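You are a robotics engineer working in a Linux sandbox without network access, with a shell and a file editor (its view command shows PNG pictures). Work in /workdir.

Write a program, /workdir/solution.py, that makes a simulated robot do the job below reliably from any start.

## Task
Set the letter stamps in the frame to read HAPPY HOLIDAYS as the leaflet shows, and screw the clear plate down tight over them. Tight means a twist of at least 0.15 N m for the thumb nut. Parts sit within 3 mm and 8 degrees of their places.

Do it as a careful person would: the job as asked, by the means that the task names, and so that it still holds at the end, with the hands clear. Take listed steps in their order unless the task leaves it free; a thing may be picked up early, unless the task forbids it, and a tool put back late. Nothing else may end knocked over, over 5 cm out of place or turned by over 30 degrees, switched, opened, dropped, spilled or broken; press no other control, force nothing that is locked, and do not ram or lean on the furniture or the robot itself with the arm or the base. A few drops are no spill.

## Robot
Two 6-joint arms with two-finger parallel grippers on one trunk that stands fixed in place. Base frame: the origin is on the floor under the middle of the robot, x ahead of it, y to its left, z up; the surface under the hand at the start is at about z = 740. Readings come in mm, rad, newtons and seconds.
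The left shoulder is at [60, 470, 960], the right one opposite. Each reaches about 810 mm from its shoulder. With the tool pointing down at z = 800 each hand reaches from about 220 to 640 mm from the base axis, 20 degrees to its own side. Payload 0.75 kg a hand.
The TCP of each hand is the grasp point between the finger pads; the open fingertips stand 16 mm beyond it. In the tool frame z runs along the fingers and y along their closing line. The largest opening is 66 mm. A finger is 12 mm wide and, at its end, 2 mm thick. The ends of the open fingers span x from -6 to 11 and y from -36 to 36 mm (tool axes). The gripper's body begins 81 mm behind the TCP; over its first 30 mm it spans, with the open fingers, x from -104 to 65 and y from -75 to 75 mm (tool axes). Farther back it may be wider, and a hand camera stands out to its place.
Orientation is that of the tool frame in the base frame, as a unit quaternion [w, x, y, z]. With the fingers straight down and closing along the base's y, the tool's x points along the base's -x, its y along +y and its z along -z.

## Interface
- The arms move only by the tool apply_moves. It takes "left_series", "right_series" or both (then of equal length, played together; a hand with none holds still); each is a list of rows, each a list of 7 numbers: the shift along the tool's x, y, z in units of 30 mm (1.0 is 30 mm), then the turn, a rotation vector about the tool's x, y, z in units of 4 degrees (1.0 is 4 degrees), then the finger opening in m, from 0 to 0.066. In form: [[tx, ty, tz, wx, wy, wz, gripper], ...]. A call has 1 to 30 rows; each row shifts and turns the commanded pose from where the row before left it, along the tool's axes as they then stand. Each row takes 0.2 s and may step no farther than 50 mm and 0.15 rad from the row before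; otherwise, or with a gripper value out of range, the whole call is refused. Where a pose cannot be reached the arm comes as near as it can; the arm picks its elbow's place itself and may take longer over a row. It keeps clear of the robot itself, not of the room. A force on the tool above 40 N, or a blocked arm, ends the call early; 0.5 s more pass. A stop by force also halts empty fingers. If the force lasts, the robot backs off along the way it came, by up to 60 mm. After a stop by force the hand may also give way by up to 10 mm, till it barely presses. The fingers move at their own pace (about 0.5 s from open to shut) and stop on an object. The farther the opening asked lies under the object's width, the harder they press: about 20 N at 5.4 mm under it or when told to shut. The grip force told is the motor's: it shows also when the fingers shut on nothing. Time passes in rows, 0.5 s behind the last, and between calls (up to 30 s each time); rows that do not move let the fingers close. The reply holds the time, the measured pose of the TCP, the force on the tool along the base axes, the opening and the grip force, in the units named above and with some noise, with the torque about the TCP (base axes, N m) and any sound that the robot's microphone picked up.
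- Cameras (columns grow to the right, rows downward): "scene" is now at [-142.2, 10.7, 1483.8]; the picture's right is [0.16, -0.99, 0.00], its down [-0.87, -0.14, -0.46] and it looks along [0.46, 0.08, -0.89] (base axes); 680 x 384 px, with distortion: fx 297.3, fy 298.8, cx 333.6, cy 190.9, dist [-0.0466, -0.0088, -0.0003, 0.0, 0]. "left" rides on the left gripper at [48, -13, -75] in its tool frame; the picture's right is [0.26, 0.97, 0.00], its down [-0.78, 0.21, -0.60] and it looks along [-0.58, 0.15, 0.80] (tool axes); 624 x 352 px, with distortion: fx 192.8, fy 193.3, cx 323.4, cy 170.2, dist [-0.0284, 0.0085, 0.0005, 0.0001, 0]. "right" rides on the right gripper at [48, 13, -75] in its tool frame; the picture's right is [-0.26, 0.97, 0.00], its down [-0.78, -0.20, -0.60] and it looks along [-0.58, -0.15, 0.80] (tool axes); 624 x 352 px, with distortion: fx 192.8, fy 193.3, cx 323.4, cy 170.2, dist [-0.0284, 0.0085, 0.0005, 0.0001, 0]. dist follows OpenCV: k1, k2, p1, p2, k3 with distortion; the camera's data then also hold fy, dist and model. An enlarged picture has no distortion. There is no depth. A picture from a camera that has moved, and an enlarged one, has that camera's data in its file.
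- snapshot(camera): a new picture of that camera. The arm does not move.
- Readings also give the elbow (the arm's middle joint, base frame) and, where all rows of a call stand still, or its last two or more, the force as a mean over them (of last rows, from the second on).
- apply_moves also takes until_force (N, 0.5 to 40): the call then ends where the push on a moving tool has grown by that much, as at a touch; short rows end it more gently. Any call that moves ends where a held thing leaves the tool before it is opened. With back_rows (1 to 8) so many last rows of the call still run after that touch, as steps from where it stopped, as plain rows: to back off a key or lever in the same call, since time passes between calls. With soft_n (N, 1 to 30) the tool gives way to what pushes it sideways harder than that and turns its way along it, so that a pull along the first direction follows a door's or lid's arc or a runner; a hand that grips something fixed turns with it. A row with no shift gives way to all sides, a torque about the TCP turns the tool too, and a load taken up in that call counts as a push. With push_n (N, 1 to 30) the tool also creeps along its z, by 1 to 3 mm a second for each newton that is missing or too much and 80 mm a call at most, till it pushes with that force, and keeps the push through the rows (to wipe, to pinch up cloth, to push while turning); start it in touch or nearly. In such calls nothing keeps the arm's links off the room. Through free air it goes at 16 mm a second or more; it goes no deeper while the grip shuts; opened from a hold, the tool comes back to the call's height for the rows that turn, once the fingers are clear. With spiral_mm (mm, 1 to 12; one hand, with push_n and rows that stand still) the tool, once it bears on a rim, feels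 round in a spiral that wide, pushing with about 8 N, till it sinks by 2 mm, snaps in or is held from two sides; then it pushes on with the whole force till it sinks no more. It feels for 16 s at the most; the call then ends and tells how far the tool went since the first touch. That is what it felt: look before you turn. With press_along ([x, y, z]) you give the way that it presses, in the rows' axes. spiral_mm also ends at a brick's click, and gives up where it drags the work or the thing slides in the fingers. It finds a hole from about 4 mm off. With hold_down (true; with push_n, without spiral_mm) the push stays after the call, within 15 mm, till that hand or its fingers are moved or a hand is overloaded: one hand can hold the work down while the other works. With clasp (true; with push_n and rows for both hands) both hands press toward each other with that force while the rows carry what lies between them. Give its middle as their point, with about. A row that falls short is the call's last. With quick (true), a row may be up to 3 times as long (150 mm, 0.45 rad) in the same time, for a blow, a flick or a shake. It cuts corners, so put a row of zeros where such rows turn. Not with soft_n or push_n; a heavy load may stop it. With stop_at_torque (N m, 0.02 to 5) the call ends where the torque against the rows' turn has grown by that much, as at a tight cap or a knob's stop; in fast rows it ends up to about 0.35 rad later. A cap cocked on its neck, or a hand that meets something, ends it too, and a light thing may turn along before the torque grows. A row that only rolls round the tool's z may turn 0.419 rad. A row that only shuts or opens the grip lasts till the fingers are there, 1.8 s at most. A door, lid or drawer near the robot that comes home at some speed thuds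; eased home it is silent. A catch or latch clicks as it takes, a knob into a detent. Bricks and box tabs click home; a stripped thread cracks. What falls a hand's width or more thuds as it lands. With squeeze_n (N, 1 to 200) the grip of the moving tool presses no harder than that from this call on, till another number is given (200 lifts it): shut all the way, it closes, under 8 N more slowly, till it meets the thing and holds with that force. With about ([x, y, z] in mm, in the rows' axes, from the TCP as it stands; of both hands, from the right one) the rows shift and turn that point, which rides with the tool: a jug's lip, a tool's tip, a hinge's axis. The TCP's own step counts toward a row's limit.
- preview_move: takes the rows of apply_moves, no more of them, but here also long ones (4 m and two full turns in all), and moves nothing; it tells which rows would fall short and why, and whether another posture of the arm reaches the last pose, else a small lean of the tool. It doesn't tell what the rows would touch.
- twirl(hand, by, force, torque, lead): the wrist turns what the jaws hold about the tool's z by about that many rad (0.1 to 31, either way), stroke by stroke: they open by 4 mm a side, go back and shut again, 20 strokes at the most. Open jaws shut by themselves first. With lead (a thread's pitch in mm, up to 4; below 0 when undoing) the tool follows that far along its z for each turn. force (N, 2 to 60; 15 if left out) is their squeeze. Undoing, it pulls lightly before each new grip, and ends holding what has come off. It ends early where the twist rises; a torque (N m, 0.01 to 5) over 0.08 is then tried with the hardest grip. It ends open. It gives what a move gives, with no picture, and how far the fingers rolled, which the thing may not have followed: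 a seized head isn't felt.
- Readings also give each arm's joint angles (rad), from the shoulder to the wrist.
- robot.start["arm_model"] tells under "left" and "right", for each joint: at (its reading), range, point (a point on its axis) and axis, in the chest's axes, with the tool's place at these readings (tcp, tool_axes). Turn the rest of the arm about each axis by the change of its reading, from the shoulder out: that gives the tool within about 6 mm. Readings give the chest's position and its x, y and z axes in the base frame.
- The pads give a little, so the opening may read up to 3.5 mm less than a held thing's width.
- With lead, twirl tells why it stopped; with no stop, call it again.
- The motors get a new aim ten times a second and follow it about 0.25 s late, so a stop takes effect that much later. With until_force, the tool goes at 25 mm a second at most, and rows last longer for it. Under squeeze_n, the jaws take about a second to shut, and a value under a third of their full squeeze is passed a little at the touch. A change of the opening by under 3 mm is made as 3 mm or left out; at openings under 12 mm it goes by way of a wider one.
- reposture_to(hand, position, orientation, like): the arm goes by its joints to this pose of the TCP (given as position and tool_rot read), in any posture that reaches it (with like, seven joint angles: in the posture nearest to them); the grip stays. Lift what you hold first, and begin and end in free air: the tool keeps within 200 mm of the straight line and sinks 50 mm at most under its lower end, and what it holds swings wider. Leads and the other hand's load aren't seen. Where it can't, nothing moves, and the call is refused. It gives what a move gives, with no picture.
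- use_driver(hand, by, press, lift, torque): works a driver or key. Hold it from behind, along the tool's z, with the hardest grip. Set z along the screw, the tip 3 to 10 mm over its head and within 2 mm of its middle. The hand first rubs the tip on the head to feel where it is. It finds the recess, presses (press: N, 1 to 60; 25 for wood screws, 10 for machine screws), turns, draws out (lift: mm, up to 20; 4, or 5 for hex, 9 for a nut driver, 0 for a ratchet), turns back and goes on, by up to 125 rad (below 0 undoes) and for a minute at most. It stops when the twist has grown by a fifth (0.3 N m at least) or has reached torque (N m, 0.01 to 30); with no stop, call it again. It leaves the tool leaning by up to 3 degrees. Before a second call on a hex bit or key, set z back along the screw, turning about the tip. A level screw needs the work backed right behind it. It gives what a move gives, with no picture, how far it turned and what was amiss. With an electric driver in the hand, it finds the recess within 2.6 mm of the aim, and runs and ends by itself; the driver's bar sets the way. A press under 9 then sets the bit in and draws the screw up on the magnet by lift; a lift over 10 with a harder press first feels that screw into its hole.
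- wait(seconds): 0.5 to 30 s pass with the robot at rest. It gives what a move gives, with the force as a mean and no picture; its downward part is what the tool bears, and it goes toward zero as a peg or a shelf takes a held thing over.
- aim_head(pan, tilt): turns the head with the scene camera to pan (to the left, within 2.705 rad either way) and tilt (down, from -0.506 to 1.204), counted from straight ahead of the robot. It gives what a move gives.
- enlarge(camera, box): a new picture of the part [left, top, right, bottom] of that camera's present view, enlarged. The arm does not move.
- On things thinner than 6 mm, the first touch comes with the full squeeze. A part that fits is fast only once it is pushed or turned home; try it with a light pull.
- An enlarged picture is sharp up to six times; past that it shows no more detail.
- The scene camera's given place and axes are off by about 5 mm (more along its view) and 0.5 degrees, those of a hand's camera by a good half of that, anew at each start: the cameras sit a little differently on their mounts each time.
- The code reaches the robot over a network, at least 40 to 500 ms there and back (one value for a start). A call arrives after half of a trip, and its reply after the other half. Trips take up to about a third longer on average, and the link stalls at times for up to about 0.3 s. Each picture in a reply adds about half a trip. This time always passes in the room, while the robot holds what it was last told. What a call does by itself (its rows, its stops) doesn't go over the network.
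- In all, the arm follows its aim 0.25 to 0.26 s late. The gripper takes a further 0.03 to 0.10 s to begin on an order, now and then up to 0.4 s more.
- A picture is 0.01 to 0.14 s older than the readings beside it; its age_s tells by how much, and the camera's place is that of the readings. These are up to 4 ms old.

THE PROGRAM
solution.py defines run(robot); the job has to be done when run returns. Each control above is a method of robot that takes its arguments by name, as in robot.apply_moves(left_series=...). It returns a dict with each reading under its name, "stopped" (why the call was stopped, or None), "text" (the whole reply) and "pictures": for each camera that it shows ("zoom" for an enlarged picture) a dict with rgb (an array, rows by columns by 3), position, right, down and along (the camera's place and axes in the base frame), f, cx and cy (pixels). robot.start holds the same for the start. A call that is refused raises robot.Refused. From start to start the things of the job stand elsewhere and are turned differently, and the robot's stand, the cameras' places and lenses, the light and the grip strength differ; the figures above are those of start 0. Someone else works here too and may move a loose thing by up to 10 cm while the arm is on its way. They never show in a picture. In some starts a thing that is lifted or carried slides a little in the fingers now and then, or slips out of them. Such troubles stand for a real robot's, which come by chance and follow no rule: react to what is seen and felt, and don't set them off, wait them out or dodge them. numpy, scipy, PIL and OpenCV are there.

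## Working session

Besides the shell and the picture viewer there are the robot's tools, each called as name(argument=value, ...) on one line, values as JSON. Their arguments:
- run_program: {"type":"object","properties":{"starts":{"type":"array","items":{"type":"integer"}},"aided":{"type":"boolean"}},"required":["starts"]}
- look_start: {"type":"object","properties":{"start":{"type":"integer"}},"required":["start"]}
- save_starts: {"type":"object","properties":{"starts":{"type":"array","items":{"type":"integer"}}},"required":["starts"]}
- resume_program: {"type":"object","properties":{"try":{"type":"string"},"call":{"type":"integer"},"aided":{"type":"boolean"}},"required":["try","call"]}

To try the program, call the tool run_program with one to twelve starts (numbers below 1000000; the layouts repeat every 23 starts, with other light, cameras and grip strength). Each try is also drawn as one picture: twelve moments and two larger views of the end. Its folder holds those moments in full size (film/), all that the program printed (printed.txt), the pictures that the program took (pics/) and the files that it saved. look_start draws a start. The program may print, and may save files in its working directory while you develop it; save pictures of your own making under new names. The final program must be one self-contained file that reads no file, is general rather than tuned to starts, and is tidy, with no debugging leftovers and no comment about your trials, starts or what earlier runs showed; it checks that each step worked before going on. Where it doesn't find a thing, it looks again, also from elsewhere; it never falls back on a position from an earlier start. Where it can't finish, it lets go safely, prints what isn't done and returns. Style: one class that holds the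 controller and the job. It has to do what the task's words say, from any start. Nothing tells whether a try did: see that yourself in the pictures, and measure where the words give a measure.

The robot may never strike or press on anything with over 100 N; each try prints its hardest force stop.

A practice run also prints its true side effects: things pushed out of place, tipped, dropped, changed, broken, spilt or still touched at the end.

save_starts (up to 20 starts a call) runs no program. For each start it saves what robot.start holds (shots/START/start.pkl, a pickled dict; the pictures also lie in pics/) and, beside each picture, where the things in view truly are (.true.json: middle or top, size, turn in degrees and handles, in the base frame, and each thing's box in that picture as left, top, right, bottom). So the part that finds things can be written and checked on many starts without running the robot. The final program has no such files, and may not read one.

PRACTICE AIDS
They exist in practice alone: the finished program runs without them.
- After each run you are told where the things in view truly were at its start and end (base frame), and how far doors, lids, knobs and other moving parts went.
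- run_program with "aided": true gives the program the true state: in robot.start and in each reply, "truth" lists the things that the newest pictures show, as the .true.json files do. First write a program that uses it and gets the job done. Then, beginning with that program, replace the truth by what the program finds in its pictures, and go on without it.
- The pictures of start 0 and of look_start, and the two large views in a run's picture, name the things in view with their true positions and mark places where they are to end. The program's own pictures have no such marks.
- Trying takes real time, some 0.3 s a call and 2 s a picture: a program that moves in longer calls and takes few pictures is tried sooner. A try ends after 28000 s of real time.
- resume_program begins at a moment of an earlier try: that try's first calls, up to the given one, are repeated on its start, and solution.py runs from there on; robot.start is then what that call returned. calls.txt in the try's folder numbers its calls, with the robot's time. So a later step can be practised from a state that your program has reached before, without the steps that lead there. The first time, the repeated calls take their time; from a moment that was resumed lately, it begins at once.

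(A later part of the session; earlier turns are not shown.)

```bash
cd /workdir && cat dev/src/40_survey.py
```

```text
    # ---------------------------------------------------------------- finding the things

    def around(self, view, point, radius, but=None):
        """The known things that may hide something at this point from the view, and the hand that took it."""
        eye, found = view.pose[:3, 3], []
        for thing in self.things:
            if thing is not but and thing.pose is not None:
                share = np.clip((thing.pose[:3, 3] - point) @ (eye - point) / norm(eye - point) ** 2, 0, 1)
                if norm(point + share * (eye - point) - thing.pose[:3, 3]) < radius + thing.model.radius:
                    found.append(thing)
        return found + view.fingers

    def floor(self, point, sunk=False):
        """The height that a thing rests at here; a sunk one hangs by its head in a hole of the rack or the frame."""
        for fixture in (self.frame, self.rack, self.tray):
            if fixture.pose is not None:
                local = apply(inv(fixture.pose), [point[0], point[1], fixture.pose[2, 3]])[0]
                if (abs(local[:2]) < fixture.model.solids[0].points[:, :2].max(0)).all():
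                    return fixture.pose[2, 3] - (16 if sunk and fixture is not self.tray else 0)
        return TABLE

    def find_fixture(self, view, thing):
        """Look for the frame, the rack, the tray or the leaflet all over the overview."""
        middle, radius, headings = (480, 0), 420, np.arange(0, thing.model.period, 3 * DEG)
        if thing is self.leaflet:
            middle, radius, headings = (700, 0), 250, np.arange(-130, -50, 2) * DEG
        elif any(part.seat is not None for part in self.parts) and thing is self.frame:
            headings = heading(thing.last) + np.arange(-81, 82, 3) * DEG
        guesses = shift(*middle, TABLE) @ turn("z", headings) @ thing.model.rests[0]
        sighting = self.match(view, thing.model, guesses, radius, [], FLAT, coarse=2)
        if sighting.score > 0.35:
            self.adopt(thing, sighting)

    def colour_spots(self, view, thing):
        """Pixels where a patch of a part's colour stands out that no known thing accounts for, the likeliest first."""
        size = view.f / (view.pose[2, 3] - TABLE) * 2.5
        small = cv2.resize(view.rgb, None, fx=1 / size, fy=1 / size, interpolation=cv2.INTER_AREA)
        alike = self.likeness(view, small, thing.model.colour).astype(np.float32)
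        spots = cv2.GaussianBlur(alike, (0, 0), 2.5)
        if thing is not self.plate:
            spots -= 0.7 * cv2.GaussianBlur(alike, (0, 0), 8)
        found = []
        for row, column in np.argwhere((spots >= cv2.dilate(spots, np.ones((7, 7)))) & (spots > 0.1)):
            pixel = (np.array([column, row]) + 0.5) * size - 0.5
            point = self.cast(view, pixel, TABLE + 20)
            ends = np.array([self.cast(view, pixel, self.floor(point) + 5), view.pose[:3, 3]])
            others = [(apply(inv(other.pose), ends), other.model.solids[0]) for other in self.around(view, point, 15, thing)]
            if (STAND_FRONT < point[0] < TABLE_END and abs(point[1]) < TABLE_SIDE + 100
                    and not any(self.screened(ends[:1], ends[1], body, 0)[0] for ends, body in others)):
                found.append((spots[row, column] * (1 if abs(point[1]) < TABLE_SIDE else 0.2), pixel))
        return [pixel for _, pixel in sorted(found, key=lambda spot: -spot[0])]

    def find_part(self, view, thing):
        """Look for a stamp, a nut or the plate all over the overview, upright first."""
        model, best, spots = thing.model, Bag(score=0.0), self.colour_spots(view, thing)[:8]
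        headings = np.arange(0, model.period, min(10 * DEG, 5 / model.radius))
        for rests in (model.rests[:1], model.rests[1:]):
            for pixel in spots:
                point = self.cast(view, pixel, TABLE + 20)
                others = self.around(view, point, model.radius, thing)
                for rest in rests:
                    sunk = model.glyph is not None and rest is model.rests[0]
                    floor = self.floor(point, sunk) + (12 if thing is self.plate and self.floor(point) > TABLE else 0)
                    x, y, _ = self.cast(view, pixel, floor + rest[2, 3])
                    turns = headings if abs(rest[2, 2]) > 0.5 else np.arange(0, 2 * np.pi, 10 * DEG)
                    sighting = self.match(view, model, shift(x, y, floor) @ turn("z", turns) @ rest,
                                          6 + model.radius / 3, others, LEVEL)
                    if sighting.score > best.score:
                        best = sighting
                if best.score > 0.65:
                    break
            if best.score > 0.55:
                break
        if best.score > 0.33:
            self.adopt(thing, best)

    def seek(self, thing):
        """Look for a lost part with the hands' cameras, from where it was last seen outward."""
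        start = WORK_PLACE if thing.last is None else thing.last[:2, 3]
        for x, y in [start, *SEEK_PLACES[np.argsort(norm(SEEK_PLACES - start, axis=1))]]:
            arm = self.nearer_arm(y)
            for pose in self.viewpoints(arm, (x, y, TABLE), 2):
                self.travel(arm, pose)
                wide = self.hand_view(arm, oblong(260, 260, TABLE, x, y), 0)
                for pixel in self.colour_spots(wide, thing)[:2]:
                    point = self.cast(wide, pixel, self.floor(self.cast(wide, pixel, TABLE + 20)) + 20)
                    thing.pose = shift(*point)
                    if self.inspect(self.hand_view(arm, point[None], thing.model.radius + 20), thing, 12, 0.5):
                        return
                    thing.pose = None

    def nearer_arm(self, y):
        return self.arms[int(y < 0)]

    def adopt(self, thing, sighting):
        """Take over a sighting, turned to the quarter in which the letter has read best so far."""
        same = thing.pose is not None and apart(thing.pose, sighting.pose)[1] < 30 * DEG
        thing.votes = thing.votes * same + sighting.votes
        quarter = int(np.argmax(thing.votes + [0.03, 0, 0, 0]))
        thing.pose, thing.votes = sighting.pose @ turn("z", quarter * np.pi / 2), np.roll(thing.votes, -quarter)
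        if thing is self.frame:
            for part in self.parts:
                if part.seat is not None:
                    part.pose = thing.pose @ part.seat

    def survey(self):
        """Check with the head camera that all things are where they were, and find those that are not."""
        view = self.overview()
        for thing in self.fixtures:
            if thing.pose is None or not self.confirm(view, thing):
                self.lose(thing)
                self.find_fixture(view, thing)
        for part in self.parts:
            covered = part.seat is not None and self.plate.seat is not None
            if part.pose is not None and not covered and not self.holder(part) and not self.confirm(view, part):
                self.lose(part)
        for part in sorted(self.parts, key=lambda part: part.model.name in ("stamp I", "stamp Y", "thumb nut")):
            if part.pose is None and part.misses < 2:
                self.find_part(view, part)

    def confirm(self, view, thing):
        others = self.around(view, thing.pose[:3, 3], thing.model.radius + 8, thing)
        sighting = self.match(view, thing.model, thing.pose[None], 8, others, FLAT)
        return sighting.score > 0.35 and apart(sighting.pose, thing.pose)[0] < 7

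    def level(self, thing):
        """The pose of a fixture, set flat on the table."""
        return shift(*thing.pose[:2, 3], TABLE) @ turn("z", heading(thing.pose)) @ thing.model.rests[0]

    @staticmethod
    def tumbles(model, limit):
        """All spins of a part about its axis, with that axis tipped every way by up to the limit."""
        step = min(15 * DEG, 7 / model.radius)
        tilts, ways = np.transpose([(tilt, way) for tilt in np.linspace(0, limit, round(limit / step / 1.3) + 1)
                                    for way in np.linspace(0, 2 * np.pi, int(4.8 * np.sin(tilt) / step) + 2)[1:]])
        tips = turn("z", ways) @ turn("x", tilts) @ turn("z", -ways)
        return (tips[:, None] @ turn("z", np.arange(0, model.period, step))).reshape(-1, 4, 4)

    def measure(self, view, thing, trials, others, least, enough=0.55, model=None):
        """Match a thing from ever wider trials of guesses, radius and slack. True if it is found."""
        best = Bag(score=0.0)
        for guesses, radius, slack in trials:
            sighting = self.match(view, model or thing.model, guesses, radius, others, slack)
            if sighting.score > best.score + 0.13:
                best = sighting
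            if best.score > enough:
                break
        if best.score > least:
            self.adopt(thing, best)
        return best.score > least

    def inspect(self, view, thing, radius, least=0.4):
        """Measure a resting part in a hand's view. False if it is not near where it was thought to be."""
        model, middle = thing.model, shift(*thing.pose[:3, 3])
        spins = turn("z", np.arange(-4, 5) * min(5 * DEG, 3 / model.radius))
        trials = [(middle @ spins @ inv(middle) @ thing.pose, radius, RESTING),
                  *((thing.pose @ self.tumbles(model, limit * DEG), radius + 4, FREE)
                    for limit in ((0, 14) if thing is self.plate else (20, 180)))]
        others = self.around(view, middle[:3, 3], model.radius + radius, thing)
        found = self.measure(view, thing, trials, others, least)
        if found and model.ends and thing.seat is None:
            self.check_ends(view, thing, others)
        return found

    def check_ends(self, view, nut, others):
        """A nut's outline is the same either way up: tell from the end that faces the camera which way it lies."""
        eye = apply(inv(nut.pose), view.pose[:3, 3])[0]
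        plain = nut.pose @ turn("x", np.pi * (eye[2] < 0))
        turned = Bag(model=Bag(solids=nut.model.solids[:1], halo=-0.1), pose=plain @ turn("x", np.pi))
        _, hole = self.fit(view, nut.model.ends[0], plain, others, FREE / 15)
        _, collar = self.fit(view, nut.model.ends[1], turned.pose, others + [turned], FREE / 15)
        if abs(eye[2]) > 0.4 * norm(eye) and max(hole, collar) > 0.4:
            nut.pose = turned.pose if collar > hole - 0.26 else plain

    def inspect_frame(self, view, near, radius):
        """Measure the frame, with the stamps that are set in it, in a hand's view of a point along it."""
        spins = turn("z", np.linspace(-1, 1, 2 * int(radius / 4) + 1) * radius / 2 * DEG)
        guesses = self.level(self.frame) @ shift(near) @ spins @ shift(-near)
        model = self.frame_model([stamp.seat[:2, 3] for stamp in self.stamps if stamp.seat is not None])
        others = [other for other in self.around(view, self.frame.pose[:3, 3], 130, self.frame)
                  if other.model.glyph is None or other.seat is None]
        slack = np.sqrt(FLAT * LEVEL)
        trials = [(guesses, radius, slack), (self.level(self.frame)[None], 0, slack), (guesses, radius + 8, slack)]
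        if not self.measure(view, self.frame, trials, others, 0.4, 0.75, model):
            self.lose(self.frame)
        self.check(self.frame.pose is not None, "the frame is not where it was")

    def inspect_grip(self, view, arm):
        """Measure in a hand's view how the held part sits in its fingers. False if it is not to be seen."""
        thing, pads = arm.held, shift(3, 0, 13)
        swings = turn("y", np.arange(-45, 46, 1.5 if thing is self.plate else 5) * DEG)
        trials = [(thing.pose[None], 3, FREE), (self.tool(arm) @ pads @ swings @ inv(pads) @ arm.grip, 8, FREE),
                  (thing.pose @ self.tumbles(thing.model, 0 if thing is self.plate else 40 * DEG), 8, FREE)]
        seen = self.measure(view, thing, trials, view.fingers, 0.35)
        arm.grip = inv(self.tool(arm)) @ thing.pose
        return seen

    # ---------------------------------------------------------------- calibration

    def calibrate_mount(self, arm):
        """Find where a hand's camera truly sits and what cast it has, from its picture of the fingers over the table."""
        arm.gap, arm.cast = 66.0, None
        self.travel(arm, shift(340, 230 * arm.side, 1000) @ turn("y", np.pi))
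        view = self.hand_view(arm, apply(self.tool(arm), oblong(20, 80, 5)), 12)
        fingers = view.fingers[0]
        slack = np.array([5, 5, 5, 0.002, 0.002, 0.002])
        depths = shift(*np.outer(view.pose[:3, 2], np.linspace(-10, 10, 9)))
        sighting = self.match(view, fingers.model, depths @ fingers.pose, 8, [], slack)
        self.check(sighting.score > 0.3, f"the {arm.name} hand's camera does not see its fingers")
        arm.mount, arm.cast = inv(sighting.pose) @ view.pose, view.white[:2]

    def viewpoints(self, arm, point, count):
        """Well spread tool poses from which a hand's camera has a point on the table in view."""
        yaw, lean, aside, distance = np.reshape(np.meshgrid(
            np.arange(-180, 180, 20) * DEG, np.array([-20, 0, 20, 35]) * DEG, np.array([15, 30]) * DEG, [210, 300]), (4, -1))
        poses = (shift(*point) @ turn("z", yaw) @ turn("y", np.pi - lean)
                 @ shift(distance * np.sin(aside) - 48, 0, 75 - distance * np.cos(aside)))
        joints = self.solve(arm, poses)
        room = self.headroom(self.ground().wide, poses, self.hand_points(66))
        usable = self.within(joints, -0.15) & (room > 50) & (poses[:, 2, 3] > TABLE + 110)
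        poses, joints, lean = poses[usable], joints[usable] * [3, 2, 1, 1, 1, 1], lean[usable]
        chosen = list(np.argsort(abs(joints[:, 5]) + abs(lean))[:1])
        while len(chosen) < min(count, len(poses)):
            chosen.append(norm(joints[:, None] - joints[chosen], axis=2).min(1).argmax())
        return poses[sorted(chosen, key=lambda i: joints[i, 5])]

    def look_around(self, fixtures):
        """Views of the fixtures from many postures of both arms."""
        looks = []
        for i, arm in enumerate(self.arms):
            for k, thing in enumerate(fixtures):
                if thing.pose is not None and (thing is self.frame or thing.pose[1, 3] * arm.side > 0):
                    for pose in self.viewpoints(arm, thing.pose[:3, 3], 5 if thing is self.frame else 2):
                        self.travel(arm, pose)
                        view = self.hand_view(arm, apply(thing.pose, thing.model.corners), 25)
                        looks.append((i, k, arm.joints, view))
        return looks

    def calibrate_arms(self):
        """Find each joint's offset, and where the fixtures truly stand. Each round matches the views from the last one's result."""
        fixtures = [self.frame, self.rack, self.tray]
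        guesses = np.array([np.eye(4) if thing.pose is None else self.level(thing) for thing in fixtures])
        looks, x = self.look_around(fixtures), np.zeros(36)

        def unpack(x):
            skews = [shift(z=15) @ from_vector(v * np.repeat([0.7, 0.005], 3)) @ shift(z=-15) for v in x[12:24].reshape(2, 6)]
            places = shift(12 * x[24:27], 12 * x[27:30], x[30:33] * [0.3, 1, 1]) @ guesses @ turn("z", x[33:] * DEG)
            return x[:12].reshape(2, 6) * JOINT_ERROR, skews, places

        def misses(x):
            offsets, skews, places = unpack(x)
            errors = [to_vector(inv(places[k]) @ self.forward(self.arms[i], joints + offsets[i]) @ skews[i] @ seen)
                      / np.repeat([0.8, 0.003], 3) / (2 if k else 1) for i, k, joints, seen in sights]
            return np.r_[np.ravel(errors), x]

        for radius in (45, 20, 8):
            (offsets, skews, places), sights = unpack(x), []
            for i, k, joints, view in looks:
                tool = view.fingers[0].pose = self.forward(self.arms[i], joints + offsets[i]) @ skews[i]
                view.pose, spins = tool @ self.arms[i].mount, turn("z", np.linspace(-1, 1, 9) * radius / 6 * DEG)
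                sighting = self.match(view, fixtures[k].model, places[k] @ spins, radius, view.fingers, FREE * 3)
                if sighting.score > 0.5 + radius / 450:
                    pose, _ = self.fit(view, fixtures[k].model, sighting.pose, view.fingers, FREE * 3)
                    sights.append((i, k, joints, inv(tool) @ pose))
            x = least_squares(misses, x, loss="soft_l1").x
        offsets, skews, places = unpack(x)
        for i, arm in enumerate(self.arms):
            self.check(sum(sight[0] == i for sight in sights) > 3, f"the {arm.name} hand's camera does not see the frame")
            arm.offsets, arm.mount = offsets[i], skews[i] @ arm.mount
        self.calibrate_head([(fixtures[k], places[k]) for k in {sight[1] for sight in sights}])

    def calibrate_head(self, places):
        """Correct the head camera's pose so that it sees things where the hands have found them, and set them there."""
        seen = np.vstack([apply(inv(self.head) @ thing.pose, oblong(200, 100, 0)) for thing, _ in places])
        found = np.vstack([apply(inv(self.head) @ place, oblong(200, 100, 0)) for _, place in places])
        slack = np.array([6, 6, 9, 0.01, 0.01, 0.01])

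        def misses(x):
            moved = apply(inv(from_vector(x * slack)), found)
            return np.r_[(moved[:, :2] / moved[:, 2:] * seen[:, 2:] - seen[:, :2]).ravel() / 1.5, x]

        self.head_error = self.head @ from_vector(least_squares(misses, np.zeros(6)).x * slack) @ inv(self.head)
        for thing, place in places:
            thing.pose = place

    def prepare(self):
        """Calibrate the cameras and the arms, and find all things."""
        self.robot.aim_head(pan=0.0, tilt=0.9)
        self.head = self.camera_pose(self.robot.snapshot(camera="scene")["pictures"]["scene"])
        self.head_error = np.eye(4)
        for thing in self.things:
            vars(thing).update(vars(self.make_thing(thing.model)))
        for arm in self.arms:
            self.anchor(arm)
        for arm in self.arms:
            self.calibrate_mount(arm)
        view = self.overview()
        for thing in self.fixtures:
            self.find_fixture(view, thing)
        self.check(self.frame.pose is not None, "the frame is not to be seen")
        self.calibrate_arms()
        places = [(thing, thing.pose) for thing in self.fixtures[:3] if thing.pose is not None]
        self.lose(self.leaflet)
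        self.survey()
        self.check(all(thing.pose is None or apart(thing.pose, place)[0] < 12 for thing, place in places),
                   "things were moved meanwhile")
```

```bash
cd /workdir && cat dev/src/50_plan.py dev/src/70_job.py
```

```text
    # ---------------------------------------------------------------- planning

    @staticmethod
    def pinch(lean, depth, aside=3.2):
        """The tool on a point, leaning about its closing line, with the fingertips so far beyond the point.

        The middle of the pads lies aside of the axis that the tool rolls about.
        """
        return turn("y", np.pi - lean) @ shift(-aside, 0, depth - 16.5)

    def grasps(self, model):
        """The tool poses on a part that take it by its sides, how wide it is there, and what each costs."""
        sides, leans, depths = np.reshape(np.meshgrid(
            np.arange(len(model.sides)), np.arange(-180, 180, 10) * DEG, [3.5, 0.5, -2.5]), (3, -1))
        ways, widths = (np.array(column)[sides.astype(int)] for column in zip(*model.sides))
        poses = ways @ self.pinch(leans, depths, 0.0 if model is self.nuts[0].model else 3.2)
        return poses, widths, (3.5 - depths) ** 2 / 9 + widths - model.width

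    def strain(self, arm, poses, ground, width, steepest=STEEPEST):
        """What it costs to open the hand around this width at each pose: infinite out of reach, or where it would touch."""
        lean = np.arccos(np.clip(-poses[..., 2, 2], -1, 1))
        usable = (lean < steepest) & (abs(poses[..., 2, 1]) < 0.4)
        usable[usable] = self.within(self.solve(arm, poses[usable]))
        poses, points = poses[usable], self.finger_points(np.broadcast_to(width, usable.shape)[usable] + 10)
        joints = self.solve(arm, poses)
        margins = np.minimum(joints - JOINT_LOW, JOINT_HIGH - joints) / [0.3, 0.1, 0.4, 0.4, 0.35, 0.2]
        fingers, beside = (self.headroom(heights, poses, points) for heights in (ground.tight, ground.wide))
        body = self.headroom(ground.wide, poses, self.body_points())
        cost = ((lean[usable] / 0.6) ** 2 + 3 * (np.maximum(1 - margins, 0) ** 2).sum(-1) + np.maximum(3 - fingers, 0)
                + np.clip(-beside / 6, 0, 1) + np.maximum(15 - body, 0) / 4)
        costs = np.full(usable.shape, np.inf)
        costs[usable] = np.where((fingers > -0.5) & (body > 0), cost, np.inf)
        return costs

    @staticmethod
    def distances(taken):
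        """For each cell of the map, how far off the nearest taken cell is."""
        return cv2.distanceTransform(np.uint8(~taken), cv2.DIST_L2, 5) * MAP_CELL

    def stops(self, thing, rests, places, keep_clear=(), room=15):
        """Poses for a part on the free patches of table nearest to some places, with room around it."""
        taken = self.ground(thing).heights > TABLE
        taken[tuple(self.cells(np.reshape(keep_clear, (-1, 3))).T)] = True
        spots = np.reshape(np.meshgrid(np.arange(240, 560, 10), np.arange(-480, 490, 10)), (2, -1)).T
        spots = spots[self.distances(taken)[tuple(self.cells(spots).T)] > thing.model.radius + room]
        spots = np.unique(spots[norm(spots[:, None] - places, axis=2).argsort(0)[:1].ravel()], axis=0)
        poses = [shift(*spot, TABLE) @ turn("z", angle) @ rest for spot in spots for rest in rests
                 for angle in np.arange(0, 2 * np.pi, 15 * DEG)]
        return np.reshape(poses, (-1, 4, 4))

    def holder(self, thing):
        return next((arm for arm in self.arms if arm.held is thing), None)

    def plan(self, thing, goals):
        """The next step on the cheapest way of a part to one of its goals, by way of the table where need be.

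        For a resting part that is an arm and a grasp, for a held part a pose to put it at. None if there is no way.
        At a goal the part is held by its narrow sides, and best so that the hand's camera sees it from the side.
        As a last resort, a resting part is taken askew.
        """
        model, ground, holder = thing.model, self.ground(thing), self.holder(thing)
        grasps, widths, prices = self.grasps(model)
        for rests, skews, enough in (([], [0], REGRASP_COST + 1), (model.rests[:1], [0], np.inf),
                                     (model.rests, [0, -0.4, 0.4], np.inf)):
            poses = np.vstack([goals, self.stops(thing, rests, STOP_PLACES)])
            final = np.arange(len(poses)) < len(goals)
            limits = np.where(final[:, None] & (widths > model.width), 0, STEEPEST)
            batches = np.array_split(np.arange(len(poses)), len(poses) // 16 + 1)
            costs = np.array([np.vstack([self.strain(arm, poses[batch, None] @ grasps, ground, widths, limits[batch])
                                         for batch in batches]) for arm in self.arms])
            costs[:, final] += self.overlook(goals[:, None] @ grasps)
            values = np.where(final, 0, np.inf)
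            for _ in range(4):
                onward = (costs + values[:, None]).min(1) + prices
                values = np.minimum(values, (costs + onward[:, None]).min((0, 2)) + REGRASP_COST)
            if holder:
                tools = poses @ inv(holder.grip)
                limits = np.where(final & (self.gap(holder) > model.width + 2), 0, STEEPEST + 0.1)
                totals = values + self.strain(holder, tools, ground, self.gap(holder), limits) + final * self.overlook(tools)
                step = Bag(arm=holder, pose=poses[totals.argmin()], final=final[totals.argmin()])
            else:
                middle, extra = shift(*thing.pose[:3, 3]), 12 * np.abs(skews)[:, None]
                tools = (middle @ turn("z", skews) @ inv(middle) @ thing.pose)[:, None] @ grasps
                totals = onward[:, None] + extra + [self.strain(arm, tools, ground, widths + extra)
                                                    + np.minimum(2 * apart(self.tool(arm), tools)[1] + arm.parked, 1)
                                                    for arm in self.arms]
                i, j, k = np.unravel_index(totals.argmin(), totals.shape)
                step = Bag(arm=self.arms[i], pose=tools[j, k], width=widths[k] + extra[j, 0], cost=totals.min())
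            if totals.min() < enough:
                return step
        return None

    @staticmethod
    def overlook(tools):
        """What it costs that the hand leans so that its camera sees only the top of the part in it."""
        return 30 * np.maximum(tools[..., 2, 0] - 0.1, 0)

    @staticmethod
    def off_work_place(poses):
        """How far each pose of the frame is from those that it is best worked on in."""
        across = abs(wrap(heading(poses) - np.pi / 2, np.pi))
        return norm(np.maximum(abs(poses[..., :2, 3] - WORK_PLACE) - [8, 12], 0), axis=-1) + 150 * np.maximum(across - 0.1, 0)

    @staticmethod
    def trails():
        """How the frame follows a post that is drawn along: each post, and its poses after each step in each direction."""
        posts, bearings = np.reshape(np.meshgrid(STUDS, np.arange(24) * np.pi / 12), (2, -1))
        step, axle = 15.0, 80.0
        half_turn = turn("z", step / 2 * np.sign(posts) * np.sin(bearings) / (abs(posts) + axle))
        trails = [half_turn @ shift(step * np.cos(bearings), step * np.sin(bearings) * axle / (abs(posts) + axle)) @ half_turn]
        for _ in range(13):
            trails.append(trails[-1] @ trails[0])
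        return posts, np.stack(trails, 1)

    def plan_haul(self):
        """A way for the frame to its work place, as stages of a post to draw and the poses that the frame passes."""
        posts, trails = self.trails()
        rim = np.vstack([np.linspace(a, b, 12) for a, b in zip(oblong(230, 90, 0), np.roll(oblong(230, 90, 0), 1, 0))])
        maps = np.dstack([self.distances(self.heights(things) > TABLE) for things in (self.fixtures[1:], self.loose_parts())])

        def clearances(poses):
            cells = self.cells(apply(poses, rim))
            return maps[cells[..., 0], cells[..., 1]].min(-2)

        least = min(15.0, clearances(self.frame.pose)[0] - 2)
        shoulders = np.array([arm.shoulder[:2, 3] for arm in self.arms])[:, None, None, None]
        beam, finished = [Bag(pose=self.level(self.frame), cost=0.0, stages=[])], []
        for _ in range(5):
            starts = np.array([way.pose for way in beam])
            poses = np.concatenate([np.broadcast_to(starts[:, None, None], (len(beam), len(posts), 1, 4, 4)),
                                    starts[:, None, None] @ trails], 2)
            fixed, parts = np.moveaxis(np.array([clearances(ways) for ways in poses]), -1, 0)
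            hands = (poses @ shift(posts[:, None]))[..., :2, 3]
            reached = (norm(hands - shoulders, axis=-1) < 625) & (hands[..., 0] > STAND_FRONT + 55)
            usable = np.logical_and.accumulate((fixed > least) & reached, -1).any(0)
            usable[..., 1:] &= abs(heading(trails)) < 50 * DEG
            tolls = 15 + np.maximum(25 - fixed, 0) + np.maximum(20 - parts, 0)
            costs = np.array([way.cost for way in beam])[:, None, None] + 100 + np.cumsum(tolls, -1)
            off = self.off_work_place(poses)
            merits = np.where(usable, costs + 6 * off, np.inf)
            merits[..., 0] = np.inf
            order = np.argsort(merits, None)[:np.isfinite(merits).sum()]
            places = np.c_[poses[..., :2, 3].reshape(-1, 2) / 20, heading(poses).ravel() / 0.15].round()
            order = order[np.sort(np.unique(places[order], axis=0, return_index=True)[1])][:70]
            beam = [Bag(pose=poses[i, j, k], cost=costs[i, j, k], off=off[i, j, k],
                        stages=beam[i].stages + [(posts[j], poses[i, j, :k + 1])])
                    for i, j, k in zip(*np.unravel_index(order, merits.shape))]
            finished += beam
            if not beam:
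                break
        return min(finished, key=lambda way: way.cost + 40 * way.off).stages if finished else []

    # ---------------------------------------------------------------- the job

    def find_lost(self):
        """Look for what is missing, with the head camera and then from elsewhere with the hands."""
        for _ in range(3):
            lost = [thing for thing in [self.frame] + self.parts if thing.pose is None]
            if not lost:
                return
            self.survey()
            for part in self.parts:
                if part.pose is None:
                    self.seek(part)
        raise LookupError(f"the {lost[0].model.name} is not to be found")

    def recover(self, afresh):
        """Get the hands clear after a step has gone wrong. To start afresh, they also put down what they hold."""
        for arm in self.arms:
            if not arm.parked and self.tool(arm)[2, 3] < TABLE + 100:
                self.rise(arm, 20) if arm.held else self.let_go(arm)
        if afresh:
            self.free_hands()

    def attempt(self, step, *arguments):
        """Do a step, and try again where it goes wrong, unless the arms keep running into something."""
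        for tries in range(14):
            try:
                if tries:
                    self.recover(afresh=tries % 4 == 0)
                if step != self.prepare:
                    self.find_lost()
                return step(*arguments)
            except (RuntimeError, self.robot.Refused) as error:
                trouble = error
            if self.bumps > 3:
                break
        raise trouble

    def withdraw(self):
        """Put down what is held and take both hands away, as far as that can be done."""
        for step, argument in [(self.recover, True), (self.recover, True), *((self.park, arm) for arm in self.arms)]:
            with suppress(RuntimeError, self.robot.Refused):
                step(argument)

    def do_job(self):
        """The stamps in the leaflet's order, a look that all still sit, then the plate and both nuts."""
        stamps = [([stamp for stamp in self.stamps if stamp.model.name[-1] == letter], (x, y, 7)) for letter, x, y in POCKETS]
        plate, studs = ([self.plate], self.plate.model.places[0]), self.nuts[0].model.places
        try:
            self.attempt(self.prepare)
            self.attempt(self.haul_frame, 12)
            for stamp in stamps:
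                self.attempt(self.set_part, *stamp)
            self.attempt(self.survey)
            for part in [*stamps, plate]:
                self.attempt(self.set_part, *part)
            for stud in studs:
                self.attempt(self.screw_on, stud)
            print("Done. Twist on the nuts:", ", ".join(f"{twist:.2f} N m" for twist in self.twists.values()))
        except (RuntimeError, LookupError, self.robot.Refused) as trouble:
            undone = [parts[0].model.name for parts, place in [*stamps, plate] if not self.seated_at(place)]
            undone += ["thumb nut" for stud in studs if stud not in self.twists]
            print(f"Stopped, as {trouble}. Not done: {', '.join(undone)}.")
        finally:
            self.withdraw()


def run(robot):
    StampSetter(robot).do_job()
```

```bash
cd /workdir && cat dev/src/60_handle.py
```

```text
    # ---------------------------------------------------------------- handling

    def reach_to(self, arm, pose, across):
        self.glide(arm, pose)
        self.settle(arm, pose, across)

    def rise(self, arm, height=HOVER):
        self.glide(arm, shift(z=height) @ self.tool(arm), free=False)

    def grip(self, arm, pose, width, least):
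        """Come straight down to a pose from above it, and shut the fingers on something between these widths."""
        arm.gap = width + 10
        self.reach_to(arm, shift(z=HOVER - 10) @ pose, 1.5)
        self.glide(arm, pose, 5.0)
        self.check(apart(self.tool(arm), shift(z=-2.5) @ pose)[0] < 8.5, "the fingers are held up")
        self.settle(arm, pose, 0.9)
        self.check(least - 4 < self.set_gap(arm, 0.0) < width + 3, "the fingers have missed it")

    def let_go(self, arm):
        arm.held = None
        if arm.gap == 0:
            self.set_gap(arm, min(self.gap(arm) + 11, 66))
        self.rise(arm)

    def approach(self, thing, step):
        """Bring a hand over the planned grasp on a resting part, or without one to a view of it. Returns the arm."""
        arm = step.arm if step else self.nearer_arm(thing.pose[1, 3])
        poses = [shift(z=HOVER) @ step.pose] if step else self.viewpoints(arm, thing.pose[:3, 3], 1)
        self.check(len(poses), "it is out of reach")
        self.free_hands()
        arm.gap = 56.0
        self.travel(arm, poses[0])
        return arm

    def look_at(self, view, thing, radius):
        """Measure a resting part in a hand's view; it is lost if it is not there."""
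        thing.misses = 0 if self.inspect(view, thing, radius) else thing.misses + 1
        if thing.misses:
            self.lose(thing)
        self.check(not thing.misses, "it is not where it was")

    def look_at_grip(self, arm):
        return self.inspect_grip(self.hand_view(arm, apply(arm.held.pose, arm.held.model.corners), 8), arm)

    def pick(self, thing, goals):
        """Look at a resting part from close by, and lift it by the grasp that suits its way to a goal."""
        step = self.plan(thing, goals)
        for looks in range(4):
            arm, before = self.approach(thing, step), thing.pose
            self.look_at(self.hand_view(arm, apply(thing.pose, thing.model.corners), 14), thing, 14)
            distance, angle = apart(before, thing.pose)
            if looks and distance < 5 and angle < 8 * DEG:
                step.pose = thing.pose @ inv(before) @ step.pose
            else:
                step = self.plan(thing, goals)
            self.check(step, "no grasp leads to its place")
            if step.arm is arm and apart(self.tool(arm), step.pose)[1] < 22 * DEG:
                self.grip(arm, step.pose, step.width, thing.model.width)
                arm.held, arm.grip, thing.seat = thing, inv(self.tool(arm)) @ thing.pose, None
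                self.rise(arm)
                return self.check(self.look_at_grip(arm), "it is not to be seen in the fingers")
        self.check(False, "no grasp holds good")

    def put_down(self, arm, pose):
        """Set the held part on the table."""
        self.look_at_grip(arm)
        thing, quarters = arm.held, pose @ turn("z", np.arange(4) * np.pi / 2)
        pose = quarters[apart(thing.pose, quarters)[1].argmin()]
        self.reach_to(arm, shift(z=5) @ pose @ inv(arm.grip), 1.2)
        self.glide(arm, shift(z=-2) @ pose @ inv(arm.grip), 2.5, free=False)
        thing.pose = shift(*(thing.pose - pose)[:2, 3]) @ pose
        self.let_go(arm)

    def free_hands(self):
        """Put what the hands hold on a free patch of table, just as it hangs and best away from the frame."""
        for arm in self.arms:
            if arm.held:
                rest = shift(*-arm.held.pose[:3, 3]) @ arm.held.pose
                rest[2, 3] = -apply(rest, arm.held.model.corners)[:, 2].min()
                poses = self.stops(arm.held, [rest], np.vstack([STOP_PLACES, ASIDE_PLACES]), room=25)
                costs = self.strain(arm, poses @ inv(arm.grip), self.ground(arm.held), self.gap(arm), np.pi / 2)
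                costs += 10 * (norm(poses[:, :2, 3] - WORK_PLACE, axis=1) < 250)
                self.travel(arm, shift(z=HOVER) @ poses[costs.argmin()] @ inv(arm.grip))
                self.put_down(arm, poses[costs.argmin()])

    def carry(self, thing, goals, height):
        """Bring a part over one of its goals, setting it down for a new grasp as needed. Returns the arm and that goal."""
        for _ in range(5):
            if not self.holder(thing):
                self.pick(thing, goals)
            step = self.plan(thing, goals)
            if not step:
                self.free_hands()
                continue
            self.travel(step.arm, shift(z=height if step.final else HOVER) @ step.pose @ inv(step.arm.grip))
            if step.final:
                return step.arm, step.pose
            self.put_down(step.arm, step.pose)
        self.check(False, "no grasp leads to its place")

    def loose_parts(self):
        return [part for part in self.parts if part.seat is None and part.pose is not None]

    def aside_poses(self, part, keep_clear=()):
        return self.stops(part, part.model.rests[:1], ASIDE_PLACES, keep_clear, 45)

    def set_aside(self, part, keep_clear=()):
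        self.put_down(*self.carry(part, self.aside_poses(part, keep_clear), HOVER))

    def choose(self, parts, goals):
        """The loose one of these parts that is easiest to bring to a goal. Its neighbours are moved if need be."""
        loose = [part for part in parts if part.seat is None]
        self.check(loose, "there is none left")
        for part in loose:
            if self.holder(part):
                return part
        for _ in range(4):
            steps = [self.plan(part, goals) for part in loose]
            if any(steps):
                return loose[np.argmin([step.cost if step else np.inf for step in steps])]
            spot = loose[0].pose[:3, 3]
            near = [part for part in self.loose_parts() if part is not loose[0]
                    and norm(part.pose[:3, 3] - spot) < 70 + part.model.radius and self.plan(part, self.aside_poses(part, spot))]
            if not near:
                break
            self.set_aside(min(near, key=lambda part: norm(part.pose[:3, 3] - spot) - part.model.radius), spot)
        return loose[0]

    # ---------------------------------------------------------------- bringing the frame near

    def draw_frame(self, post, path):
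        """Take the frame by a post and draw it along a path, as far as one grasp lasts."""
        ways, leans = np.reshape(np.meshgrid(np.arange(0, 360, 15) * DEG, np.arange(-20, 41, 10) * DEG), (2, -1))
        grasps, ground = shift(post, 0, 7.5) @ turn("z", ways) @ self.pinch(leans, 3.5), self.ground(self.frame)
        costs = np.array([self.strain(arm, path[:, None] @ grasps, ground, 20) for arm in self.arms])
        costs = np.maximum.accumulate(costs, 1)
        pull = np.diff(apply(path[[0, -1]], [post, 0, 0])[:, 0], axis=0)[0]
        sideways = abs((path[len(path) // 2] @ grasps)[:, :3, 0] @ pull / norm(pull))
        i, k = np.unravel_index((np.minimum(costs, 20).mean(1) + 2 * sideways).argmin(), costs[:, 0].shape)
        arm, grasp, path = self.arms[i], grasps[k], path[np.isfinite(costs[i, :, k])]
        self.check(len(path) > 1, "no hand reaches the post")
        arm.gap = 56.0
        self.travel(arm, shift(z=HOVER + 15) @ path[0] @ grasp)
        self.look_at_post(arm, post, 12)
        path = self.frame.pose @ inv(path[0]) @ path
        self.grip(arm, path[0] @ grasp, 16, 16)
        fine = np.array([a @ from_vector(to_vector(inv(a) @ b) * share) for a, b in zip(path, path[1:]) for share in (0.5, 1)])
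        self.lose(self.frame)
        self.drive(arm, self.solve(arm, fine @ grasp), free=False)
        self.adopt(self.frame, Bag(pose=self.tool(arm) @ inv(grasp), votes=0))
        self.let_go(arm)
        self.look_at_post(arm, post, 20)

    def look_at_post(self, arm, post, radius):
        self.inspect_frame(self.hand_view(arm, apply(self.frame.pose, oblong(130, 90, 0, post / 2)), radius), post, radius)

    def haul_frame(self, near_enough):
        """Bring the frame to its work place, or as near as it will go, first setting aside the parts in its way."""
        area = np.reshape(np.meshgrid(np.linspace(-115, 115, 24), np.linspace(-45, 45, 10), [0]), (3, -1)).T
        for _ in range(20):
            off = self.off_work_place(self.frame.pose)
            stages = self.plan_haul() if off > near_enough else []
            if not stages or self.off_work_place(stages[-1][1][-1]) > off - 5:
                return
            self.free_hands()
            swept = apply(np.vstack([path for _, path in stages]), area).reshape(-1, 3)
            in_way = next((part for part in self.loose_parts() if norm(swept[:, :2] - part.pose[:2, 3], axis=1).min() < 25
                           and self.plan(part, self.aside_poses(part, swept))), None)
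            if in_way:
                self.set_aside(in_way, swept)
            else:
                self.draw_frame(*stages[0])

    # ---------------------------------------------------------------- setting parts in the frame

    @staticmethod
    def seats(model, places):
        spins = turn("z", np.arange(0, 2 * np.pi - 0.01, model.period))
        return (shift(*np.transpose(places))[:, None] @ spins).reshape(-1, 4, 4)

    def seated_at(self, place):
        return next((part for part in self.parts if part.seat is not None and norm(part.seat[:3, 3] - place) < 1), None)

    def look_at_seat(self, arm, thing, seat, radius):
        """Measure the frame around a seat in it, and the part in the fingers if there is one. Returns the view."""
        corners = thing.model.corners
        view = self.hand_view(arm, np.vstack([apply(thing.pose, corners), apply(self.frame.pose @ seat, corners)]), 28)
        if arm.held:
            self.check(self.inspect_grip(view, arm), "it is not to be seen in the fingers")
        self.inspect_frame(view, seat[0, 3], radius)
        return view

    def line_up(self, arm, seat, height):
        """Hold the part so far above its seat, lined up by eye. Returns the tool's pose with the part seated.

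        The aim lies a little toward the shoulder, as the hand strays outward going down; it wanders while the part sticks.
        """
        aim = turn("z", arm.joints[0]) @ (shift(-0.5) @ turn("z", 2.4 * self.sticks) @ [0.7 * (self.sticks % 5) ** 0.5, 0, 0, 1])
        for radius, across in ((8, 1.2), (3, 0.6)):
            self.look_at_seat(arm, arm.held, seat, radius)
            choices = shift(*aim[:3]) @ self.frame.pose @ self.seats(arm.held.model, [seat[:3, 3]]) @ inv(arm.grip)
            distances, angles = apart(self.tool(arm), shift(z=height) @ choices)
            seated = choices[angles.argmin()]
            self.check(angles.min() < 16 * DEG and self.within(self.solve(arm, seated), 0.04), "it has turned in the fingers")
            if distances[angles.argmin()] > 3:
                self.glide(arm, shift(z=height) @ seated, 5.0)
            self.settle(arm, shift(z=height) @ seated, across, 0.6 * across / arm.held.model.radius)
            self.check(apart(self.tool(arm), shift(z=height) @ seated)[0] < 6, "it is held up")
        return seated

    def confirm_seat(self, arm, part):
        """Look at a part on the frame, and count it as set if it sits in one of its seats."""
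        self.look_at(self.look_at_seat(arm, part, inv(self.frame.pose) @ part.pose, 7), part, 6)
        seats = self.seats(part.model, part.model.places)
        off = to_vector(inv(self.frame.pose @ seats) @ part.pose)
        off = np.c_[norm(off[:, :2], axis=1), abs(off[:, 2]), norm(off[:, 3:5], axis=1), abs(off[:, 5])]
        part.seat = next(iter(seats[(off < part.model.play).all(1)]), None)

    def clear_frame(self):
        """Look at each loose part that lies on the frame, and take it off unless it sits in its seat."""
        for part in self.loose_parts():
            if not self.holder(part) and (abs((inv(self.frame.pose) @ part.pose)[:2, 3]) < [120, 50]).all():
                self.confirm_seat(self.approach(part, self.plan(part, self.aside_poses(part))), part)
                if part.seat is None:
                    self.set_aside(part)

    def set_part(self, parts, place):
        """Set one of these parts at a place in the frame, unless one sits there."""
        self.clear_frame()
        if self.seated_at(place):
            return
        if self.plate.seat is None:
            self.haul_frame(30)
        model = parts[0].model
        goals = self.frame.pose @ self.seats(model, [place])
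        part = self.choose(parts, goals)
        arm, goal = self.carry(part, goals, model.descent[0] + 17)
        seated = self.line_up(arm, inv(self.frame.pose) @ goal, model.descent[0])
        self.sticks += 1
        for height in model.descent[1:]:
            self.glide(arm, shift(z=height) @ seated, 2.5, free=False)
            self.check(self.tool(arm)[2, 3] - seated[2, 3] < height + 6.3, "it does not go down")
        self.sticks = 0
        self.let_go(arm)
        self.confirm_seat(arm, part)
        self.check(self.seated_at(place), "it does not sit right")

    # ---------------------------------------------------------------- screwing the nuts down

    def over_nut(self, arm, nut, roll, aside=0.0):
        """The tool on a nut's flats from straight above, with the wrist rolled about so far."""
        flats = np.array([way for way, _ in nut.model.sides])
        poses = shift(*nut.pose[:3, 3]) @ turn("z", heading(nut.pose)) @ flats @ self.pinch(0, 4, aside)
        return poses[abs(self.solve(arm, poses)[:, 5] - roll).argmin()]

    def take_nut(self, arm, nut, roll, aside=0.0):
        """Look at a nut on its stud, note where the frame has crept to with it, and shut the fingers on it."""
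        self.look_at(self.hand_view(arm, apply(nut.pose, nut.model.corners), 14), nut, 8)
        seen = nut.pose
        self.adopt(self.frame, Bag(pose=shift(*(seen - self.frame.pose @ nut.seat)[:2, 3]) @ self.frame.pose, votes=0))
        nut.pose = seen
        pose = self.over_nut(arm, nut, roll, aside)
        distance, angle = apart(self.tool(arm), pose)
        if distance > 3 or angle > 3 * DEG:
            self.glide(arm, pose, 6.0)
        self.settle(arm, pose, 0.9, 2 * DEG)
        self.check(abs(self.set_gap(arm, 0.0) - nut.model.width) < 3.5, "the fingers have missed it")

    def run_down(self, arm, nut):
        """Turn a nut stroke by stroke till it bears on the plate, or will go no farther."""
        stroke, snug = 10 * nut.model.period, False
        for _ in range(14):
            self.take_nut(arm, nut, -stroke / 2)
            left, was_snug = nut.pose[2, 3] - NUT_HOME, snug
            if left > 5:
                self.glide(arm, shift(z=-1.5) @ self.tool(arm), free=False)
            snug = self.roll(arm, stroke, 0.3 if left > 2 and not was_snug else 0.07, stop_at_torque=0.1)
            self.set_gap(arm, nut.model.width + 13)
            if snug:
                self.anchor(arm)
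            if snug and (left < 2.5 or was_snug):
                return
            self.roll(arm, -stroke / 2 - arm.joints[5], 0.4)
        self.check(False, "the nut does not run down")

    def tighten(self, arm, nut):
        """Take a nut in the middle of the pads and wind up the twist on it in small steps. Returns the most that it bore."""
        self.take_nut(arm, nut, min(arm.joints[5], 2.0), 3.2)
        most = 0.0
        for _ in range(20):
            stopped = self.roll(arm, 0.012, 0.1)
            most = max(most, self.twist(arm))
            if stopped or most > 1.5 * TIGHT or self.twist(arm) < most - 0.13:
                break
        self.set_gap(arm, nut.model.width + 13)
        self.anchor(arm)
        return most

    def screw_on(self, place):
        """Set a nut on a stud and screw it down tight."""
        self.set_part(self.nuts, place)
        nut = self.seated_at(place)
        strains = [self.strain(arm, self.over_nut(arm, nut, 0)[None], self.ground(nut), nut.model.width)[0] for arm in self.arms]
        arm = self.arms[np.argmin(strains)] if np.isfinite(min(strains)) else self.nearer_arm(nut.pose[1, 3])
        arm.gap = nut.model.width + 13
        self.travel(arm, shift(z=HOVER) @ self.over_nut(arm, nut, -5 * nut.model.period))
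        self.run_down(arm, nut)
        twists = []
        while len(twists) < 4 and max(twists, default=0) < 1.3 * TIGHT:
            twists.append(self.tighten(arm, nut))
        self.check(max(twists) >= TIGHT, "the nut does not get tight")
        self.rise(arm)
        self.confirm_seat(arm, nut)
        self.check(nut.seat is not None and nut.pose[2, 3] < NUT_HOME + 3, "the nut is not down")
        self.twists[place] = max(twists)
```

```bash
cd /workdir && ls; cat tools/lg.sh; ls -d */035* runs/035* 2>/dev/null | head -20; cat dev/wrap.py
```

```text
dev
pics
runs
shots
solution.py
start0
tools
view
#!/bin/bash
# lg.sh run from to [exclude]
awk -F'[][ ]+' -v a=$2 -v b=$3 '{n=$2+0} n>=a && n<=b' /workdir/runs/$1/log.txt | grep -v -E "${4:-^$}" | sed -E 's/ v \[[^]]*\]//; s/ [0-9]+s\]/]/' | cut -c1-170
runs/035_start81
runs/035_start81
runs/035_start82
runs/035_start82
runs/035_start83
runs/035_start83
runs/035_start84
runs/035_start84
runs/035_start85
runs/035_start85
runs/035_start86
runs/035_start86
runs/035_start88
runs/035_start88
runs/035_start89
runs/035_start89
runs/035_start90
runs/035_start90
runs/035_start91
runs/035_start91
"""development wrapper: logging subclass"""
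import sys,os,faulthandler,traceback; sys.path.insert(0,'/workdir/dev')
from dv import *
def f1(x): return np.round(np.asarray(x,float),1).tolist()
def PT(T): return 'None' if T is None else f"{f1(T[:3,3])} y{heading(T)/DEG:.1f} t{np.arccos(np.clip(T[2,2],-1,1))/DEG:.1f}"
class Dev(StampSetter):
    def __init__(s,robot,limit=3000):
        faulthandler.dump_traceback_later(limit,exit=True)
        s.out=open('log.txt','w');s.n=0;s.calls=0;os.makedirs('ov',exist_ok=True);s.tag='';s.truth=[];s.trace=[];s.drives=[]
        st=dict(robot.start)
        if 'left' not in st.get('pictures',{}) or st.get('time_s',0)>0:
            n=int(os.getcwd().split('start')[-1].split('_')[0]);o=load(f'/workdir/shots/{n}/start.pkl');st={**o,**st,'pictures':o['pictures'],'arm_model':o['arm_model']}
        class Count:
            start=st;Refused=robot.Refused
            def __getattr__(c,k):
                def f(**kw):
                    s.calls+=1;r=getattr(robot,k)(**kw)
                    if r.get('truth'): s.truth=r['truth']
                    if k in('apply_moves','twirl','wait','reposture_to'): s.trace.append((s.calls,k,kw,{a:b for a,b in r.items() if a not in('pictures','text','truth')}))
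                    if r.get('stopped'): s.log('STOPPED',k,r['stopped'][:90])
                    if 'sound' in r['text'] or 'heard' in r['text']: s.log('SOUND',[l for l in r['text'].split('\n') if 'sound' in l or 'heard' in l])
                    return r
                return f
        super().__init__(Count())
    def log(s,*a): print(f"[{s.calls} {s.reply['time_s']:.0f}s]",*a,file=s.out,flush=True)
    def match(s,view,model,guesses,radius,others,slack,coarse=1):
        r=super().match(view,model,guesses,radius,others,slack,coarse);s.lastmatch=(view,model,r,others,guesses)
        if view.fingers:
            s.n+=1;g=guesses[len(guesses)//2]
            s.log(f"  m{s.n}",getattr(model,'name','fingers'),f"{r.score:.2f}",*([PT(r.pose),'d',f1(r.pose[:3,3]-g[:3,3]),f"{apart(r.pose,g)[1]/DEG:.1f}"]+(['v',f1(r.votes)] if r.votes.any() else [])+s.true(model,r.pose) if r.score else []))
            cv2.imwrite(f'ov/{s.n}.jpg',draw(s,view,[(model,r.pose if r.score else g)],others))
            pickle.dump((view.rgb,view.pose,view.f,view.centre,getattr(model,'name','fingers'),guesses,radius,slack,[(getattr(o.model,'name',None),o.pose) for o in others],s.reply.get('left_finger_gap'),s.reply.get('right_finger_gap')),open(f'ov/{s.n}.pkl','wb'))
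        return r
    def survey(s):
        old=[t.pose for t in s.things];super().survey()
        s.log('SURVEY','; '.join(f"{t.model.name} {PT(t.pose)}" for t,o in zip(s.things,old) if t.pose is None or o is None or norm(o-t.pose)>3))
        s.n+=1;cv2.imwrite(f'ov/{s.n}.jpg',draw(s,s.ov,[(t.model,t.pose) for t in s.things if t.pose is not None],gamma=1));s.log(f'  overview m{s.n}')
    def overview(s): s.ov=super().overview();return s.ov
    def settle(s,arm,pose,*a,**k):
        c=s.calls;e0=pose[:3,3]-s.tool(arm)[:3,3];r=super().settle(arm,pose,*a,**k)
        s.log('  settle',s.calls-c,f1(e0),'->',f1(pose[:3,3]-s.tool(arm)[:3,3]),f"{apart(pose,s.tool(arm))[1]/DEG:.2f}");return r
    def dump(s,name='state.pkl'):
        pickle.dump(dict(arms=[{k:([id(t) for t in s.things].index(id(v)) if k=='held' and v else v) for k,v in vars(a).items()} for a in s.arms],things=[{k:v for k,v in vars(t).items() if k!='model'} for t in s.things],rest={k:v for k,v in vars(s).items() if isinstance(v,np.ndarray)},calls=s.calls),open(name,'wb'))
    def restore(s,name):
        d=load(name)
        for a,v in zip(s.arms,d['arms']):
            if v['drag'].shape!=(4,6): v.pop('drag')
            vars(a).update(v);a.held=s.things[a.held] if a.held else None
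        for t,v in zip(s.things,d['things']): vars(t).update(v)
        vars(s).update(d['rest'])
    def true(s,model,T):
        if not s.truth or not hasattr(model,'name'): return []
        key=COL[model.name[-1]] if model.glyph is not None else model.name.split()[-1]
        c=[t for t in s.truth if key in t['name'] and 'centre' in t]
        if not c: return []
        t=min(c,key=lambda t:norm(np.array(t['centre'])-T[:3,3]));return ['TRUE',f1(t['centre']),t.get('yaw')]
    def send(s,arm,commands):
        c0,q0,t0=arm.command,arm.joints,s.reply['time_s'];super().send(arm,commands)
        s.drives.append(dict(call=s.calls,arm=arm.name,c0=c0,q0=q0,t0=t0,c=np.array(commands),q=arm.joints,t=s.reply['time_s'],held=arm.held and arm.held.model.name,free=s.free))
    free=False
    def drive(s,arm,path,free=True):
        s.free=free;super().drive(arm,path,free);s.free=False
    def plan(s,thing,goals):
        t=time.time();p=super().plan(thing,goals);T=p and (p.pose@inv(p.arm.grip) if p.arm.held else p.pose)
        s.log(' plan',thing.model.name,*([p.arm.name,'lean %.0f'%(np.arccos(min(1,-T[2,2]))/DEG*np.sign(-T[2,0])),getattr(p,'final','depth %.1f w%.0f'%(16.5-(inv(T)@thing.pose)[2,3],getattr(p,'width',0))),PT(p.pose) if p.arm.held else '',np.round(s.solve(p.arm,T),2).tolist()] if p else ['NONE']),'%.1fs'%(time.time()-t));return p
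    def glide(s,arm,pose,step=8.,free=True):
        super().glide(arm,pose,step,free)
        if step<=2.5: s.log("  sink",step,"miss",f1(s.tool(arm)[:3,3]-pose[:3,3]),'F',s.reply[arm.name+'_wrist_force'])
    def confirm_seat(s,arm,part):
        super().confirm_seat(arm,part);T=inv(s.frame.pose)@part.pose;s.log(' SEAT',part.model.name,part.seat is not None,PT(T))
    def check_ends(s,view,nut,others):
        b=nut.pose;super().check_ends(view,nut,others)
        if apart(b,nut.pose)[1]>1: s.log('  FLIPPED',PT(nut.pose))
    def seek(s,t): s.log(' SEEK',t.model.name,PT(t.last));super().seek(t);s.log(' SOUGHT',PT(t.pose))
    def roll(s,arm,angle,step,**k):
        r=super().roll(arm,angle,step,**k)
        if arm.gap==0: s.log('  roll %.2f q %.3f T %.2f'%(angle,arm.joints[5],s.twist(arm)),s.gap(arm),f1(s.tool(arm)[:3,3]),r)
        return r
    def take_nut(s,arm,nut,*a):
        r=super().take_nut(arm,nut,*a);s.log(" NUT left %.1f"%(nut.pose[2,3]-NUT_HOME),PT(nut.pose),s.true(nut.model,nut.pose),s.true(s.frame.model,s.frame.pose));return r
    def tighten(s,arm,nut):
        r=super().tighten(arm,nut);s.log(' TIGHT %.2f'%r);return r
    def set_gap(s,arm,gap):
        r=super().set_gap(arm,gap);s.log('  gap',gap and round(gap),r,s.reply[arm.name+'_gripper_force']);return r
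    def inspect_grip(s,view,arm):
        g=arm.grip;r=super().inspect_grip(view,arm);v=to_vector(arm.grip@inv(g));s.log('  grip',r,f1(arm.grip[:3,3]),'moved',f1(arm.grip[:3,3]-g[:3,3]),f1(v[3:]/DEG));return r
    def check(s,c,trouble):
        if not c: s.log('!!! TROUBLE',trouble)
        super().check(c,trouble)
    def attempt(s,step,*a):
        s.log('=====',step.__name__,*[(x[0].model.name if isinstance(x,list) else x) for x in a]);s.dump(f'state{s.calls}.pkl')
        try: return super().attempt(step,*a)
        finally: pickle.dump((s.trace,s.drives),open('trace.pkl','wb'))
    def draw_frame(s,post,path):
        s.log(' DRAW',post,len(path),PT(path[0]),'->',PT(path[-1]));super().draw_frame(post,path);s.log(' DRAWN',PT(s.frame.pose))
    def calibrate_arms(s):
        super().calibrate_arms()
        for a in s.arms: s.log(a.name,'off',a.offsets/DEG,'mount',to_vector(inv(a.told_mount)@a.mount)*[1,1,1,57,57,57])
        s.log('head',to_vector(inv(s.head)@s.head_error@s.head)*[1,1,1,57,57,57],[PT(t.pose) for t in s.fixtures])
```

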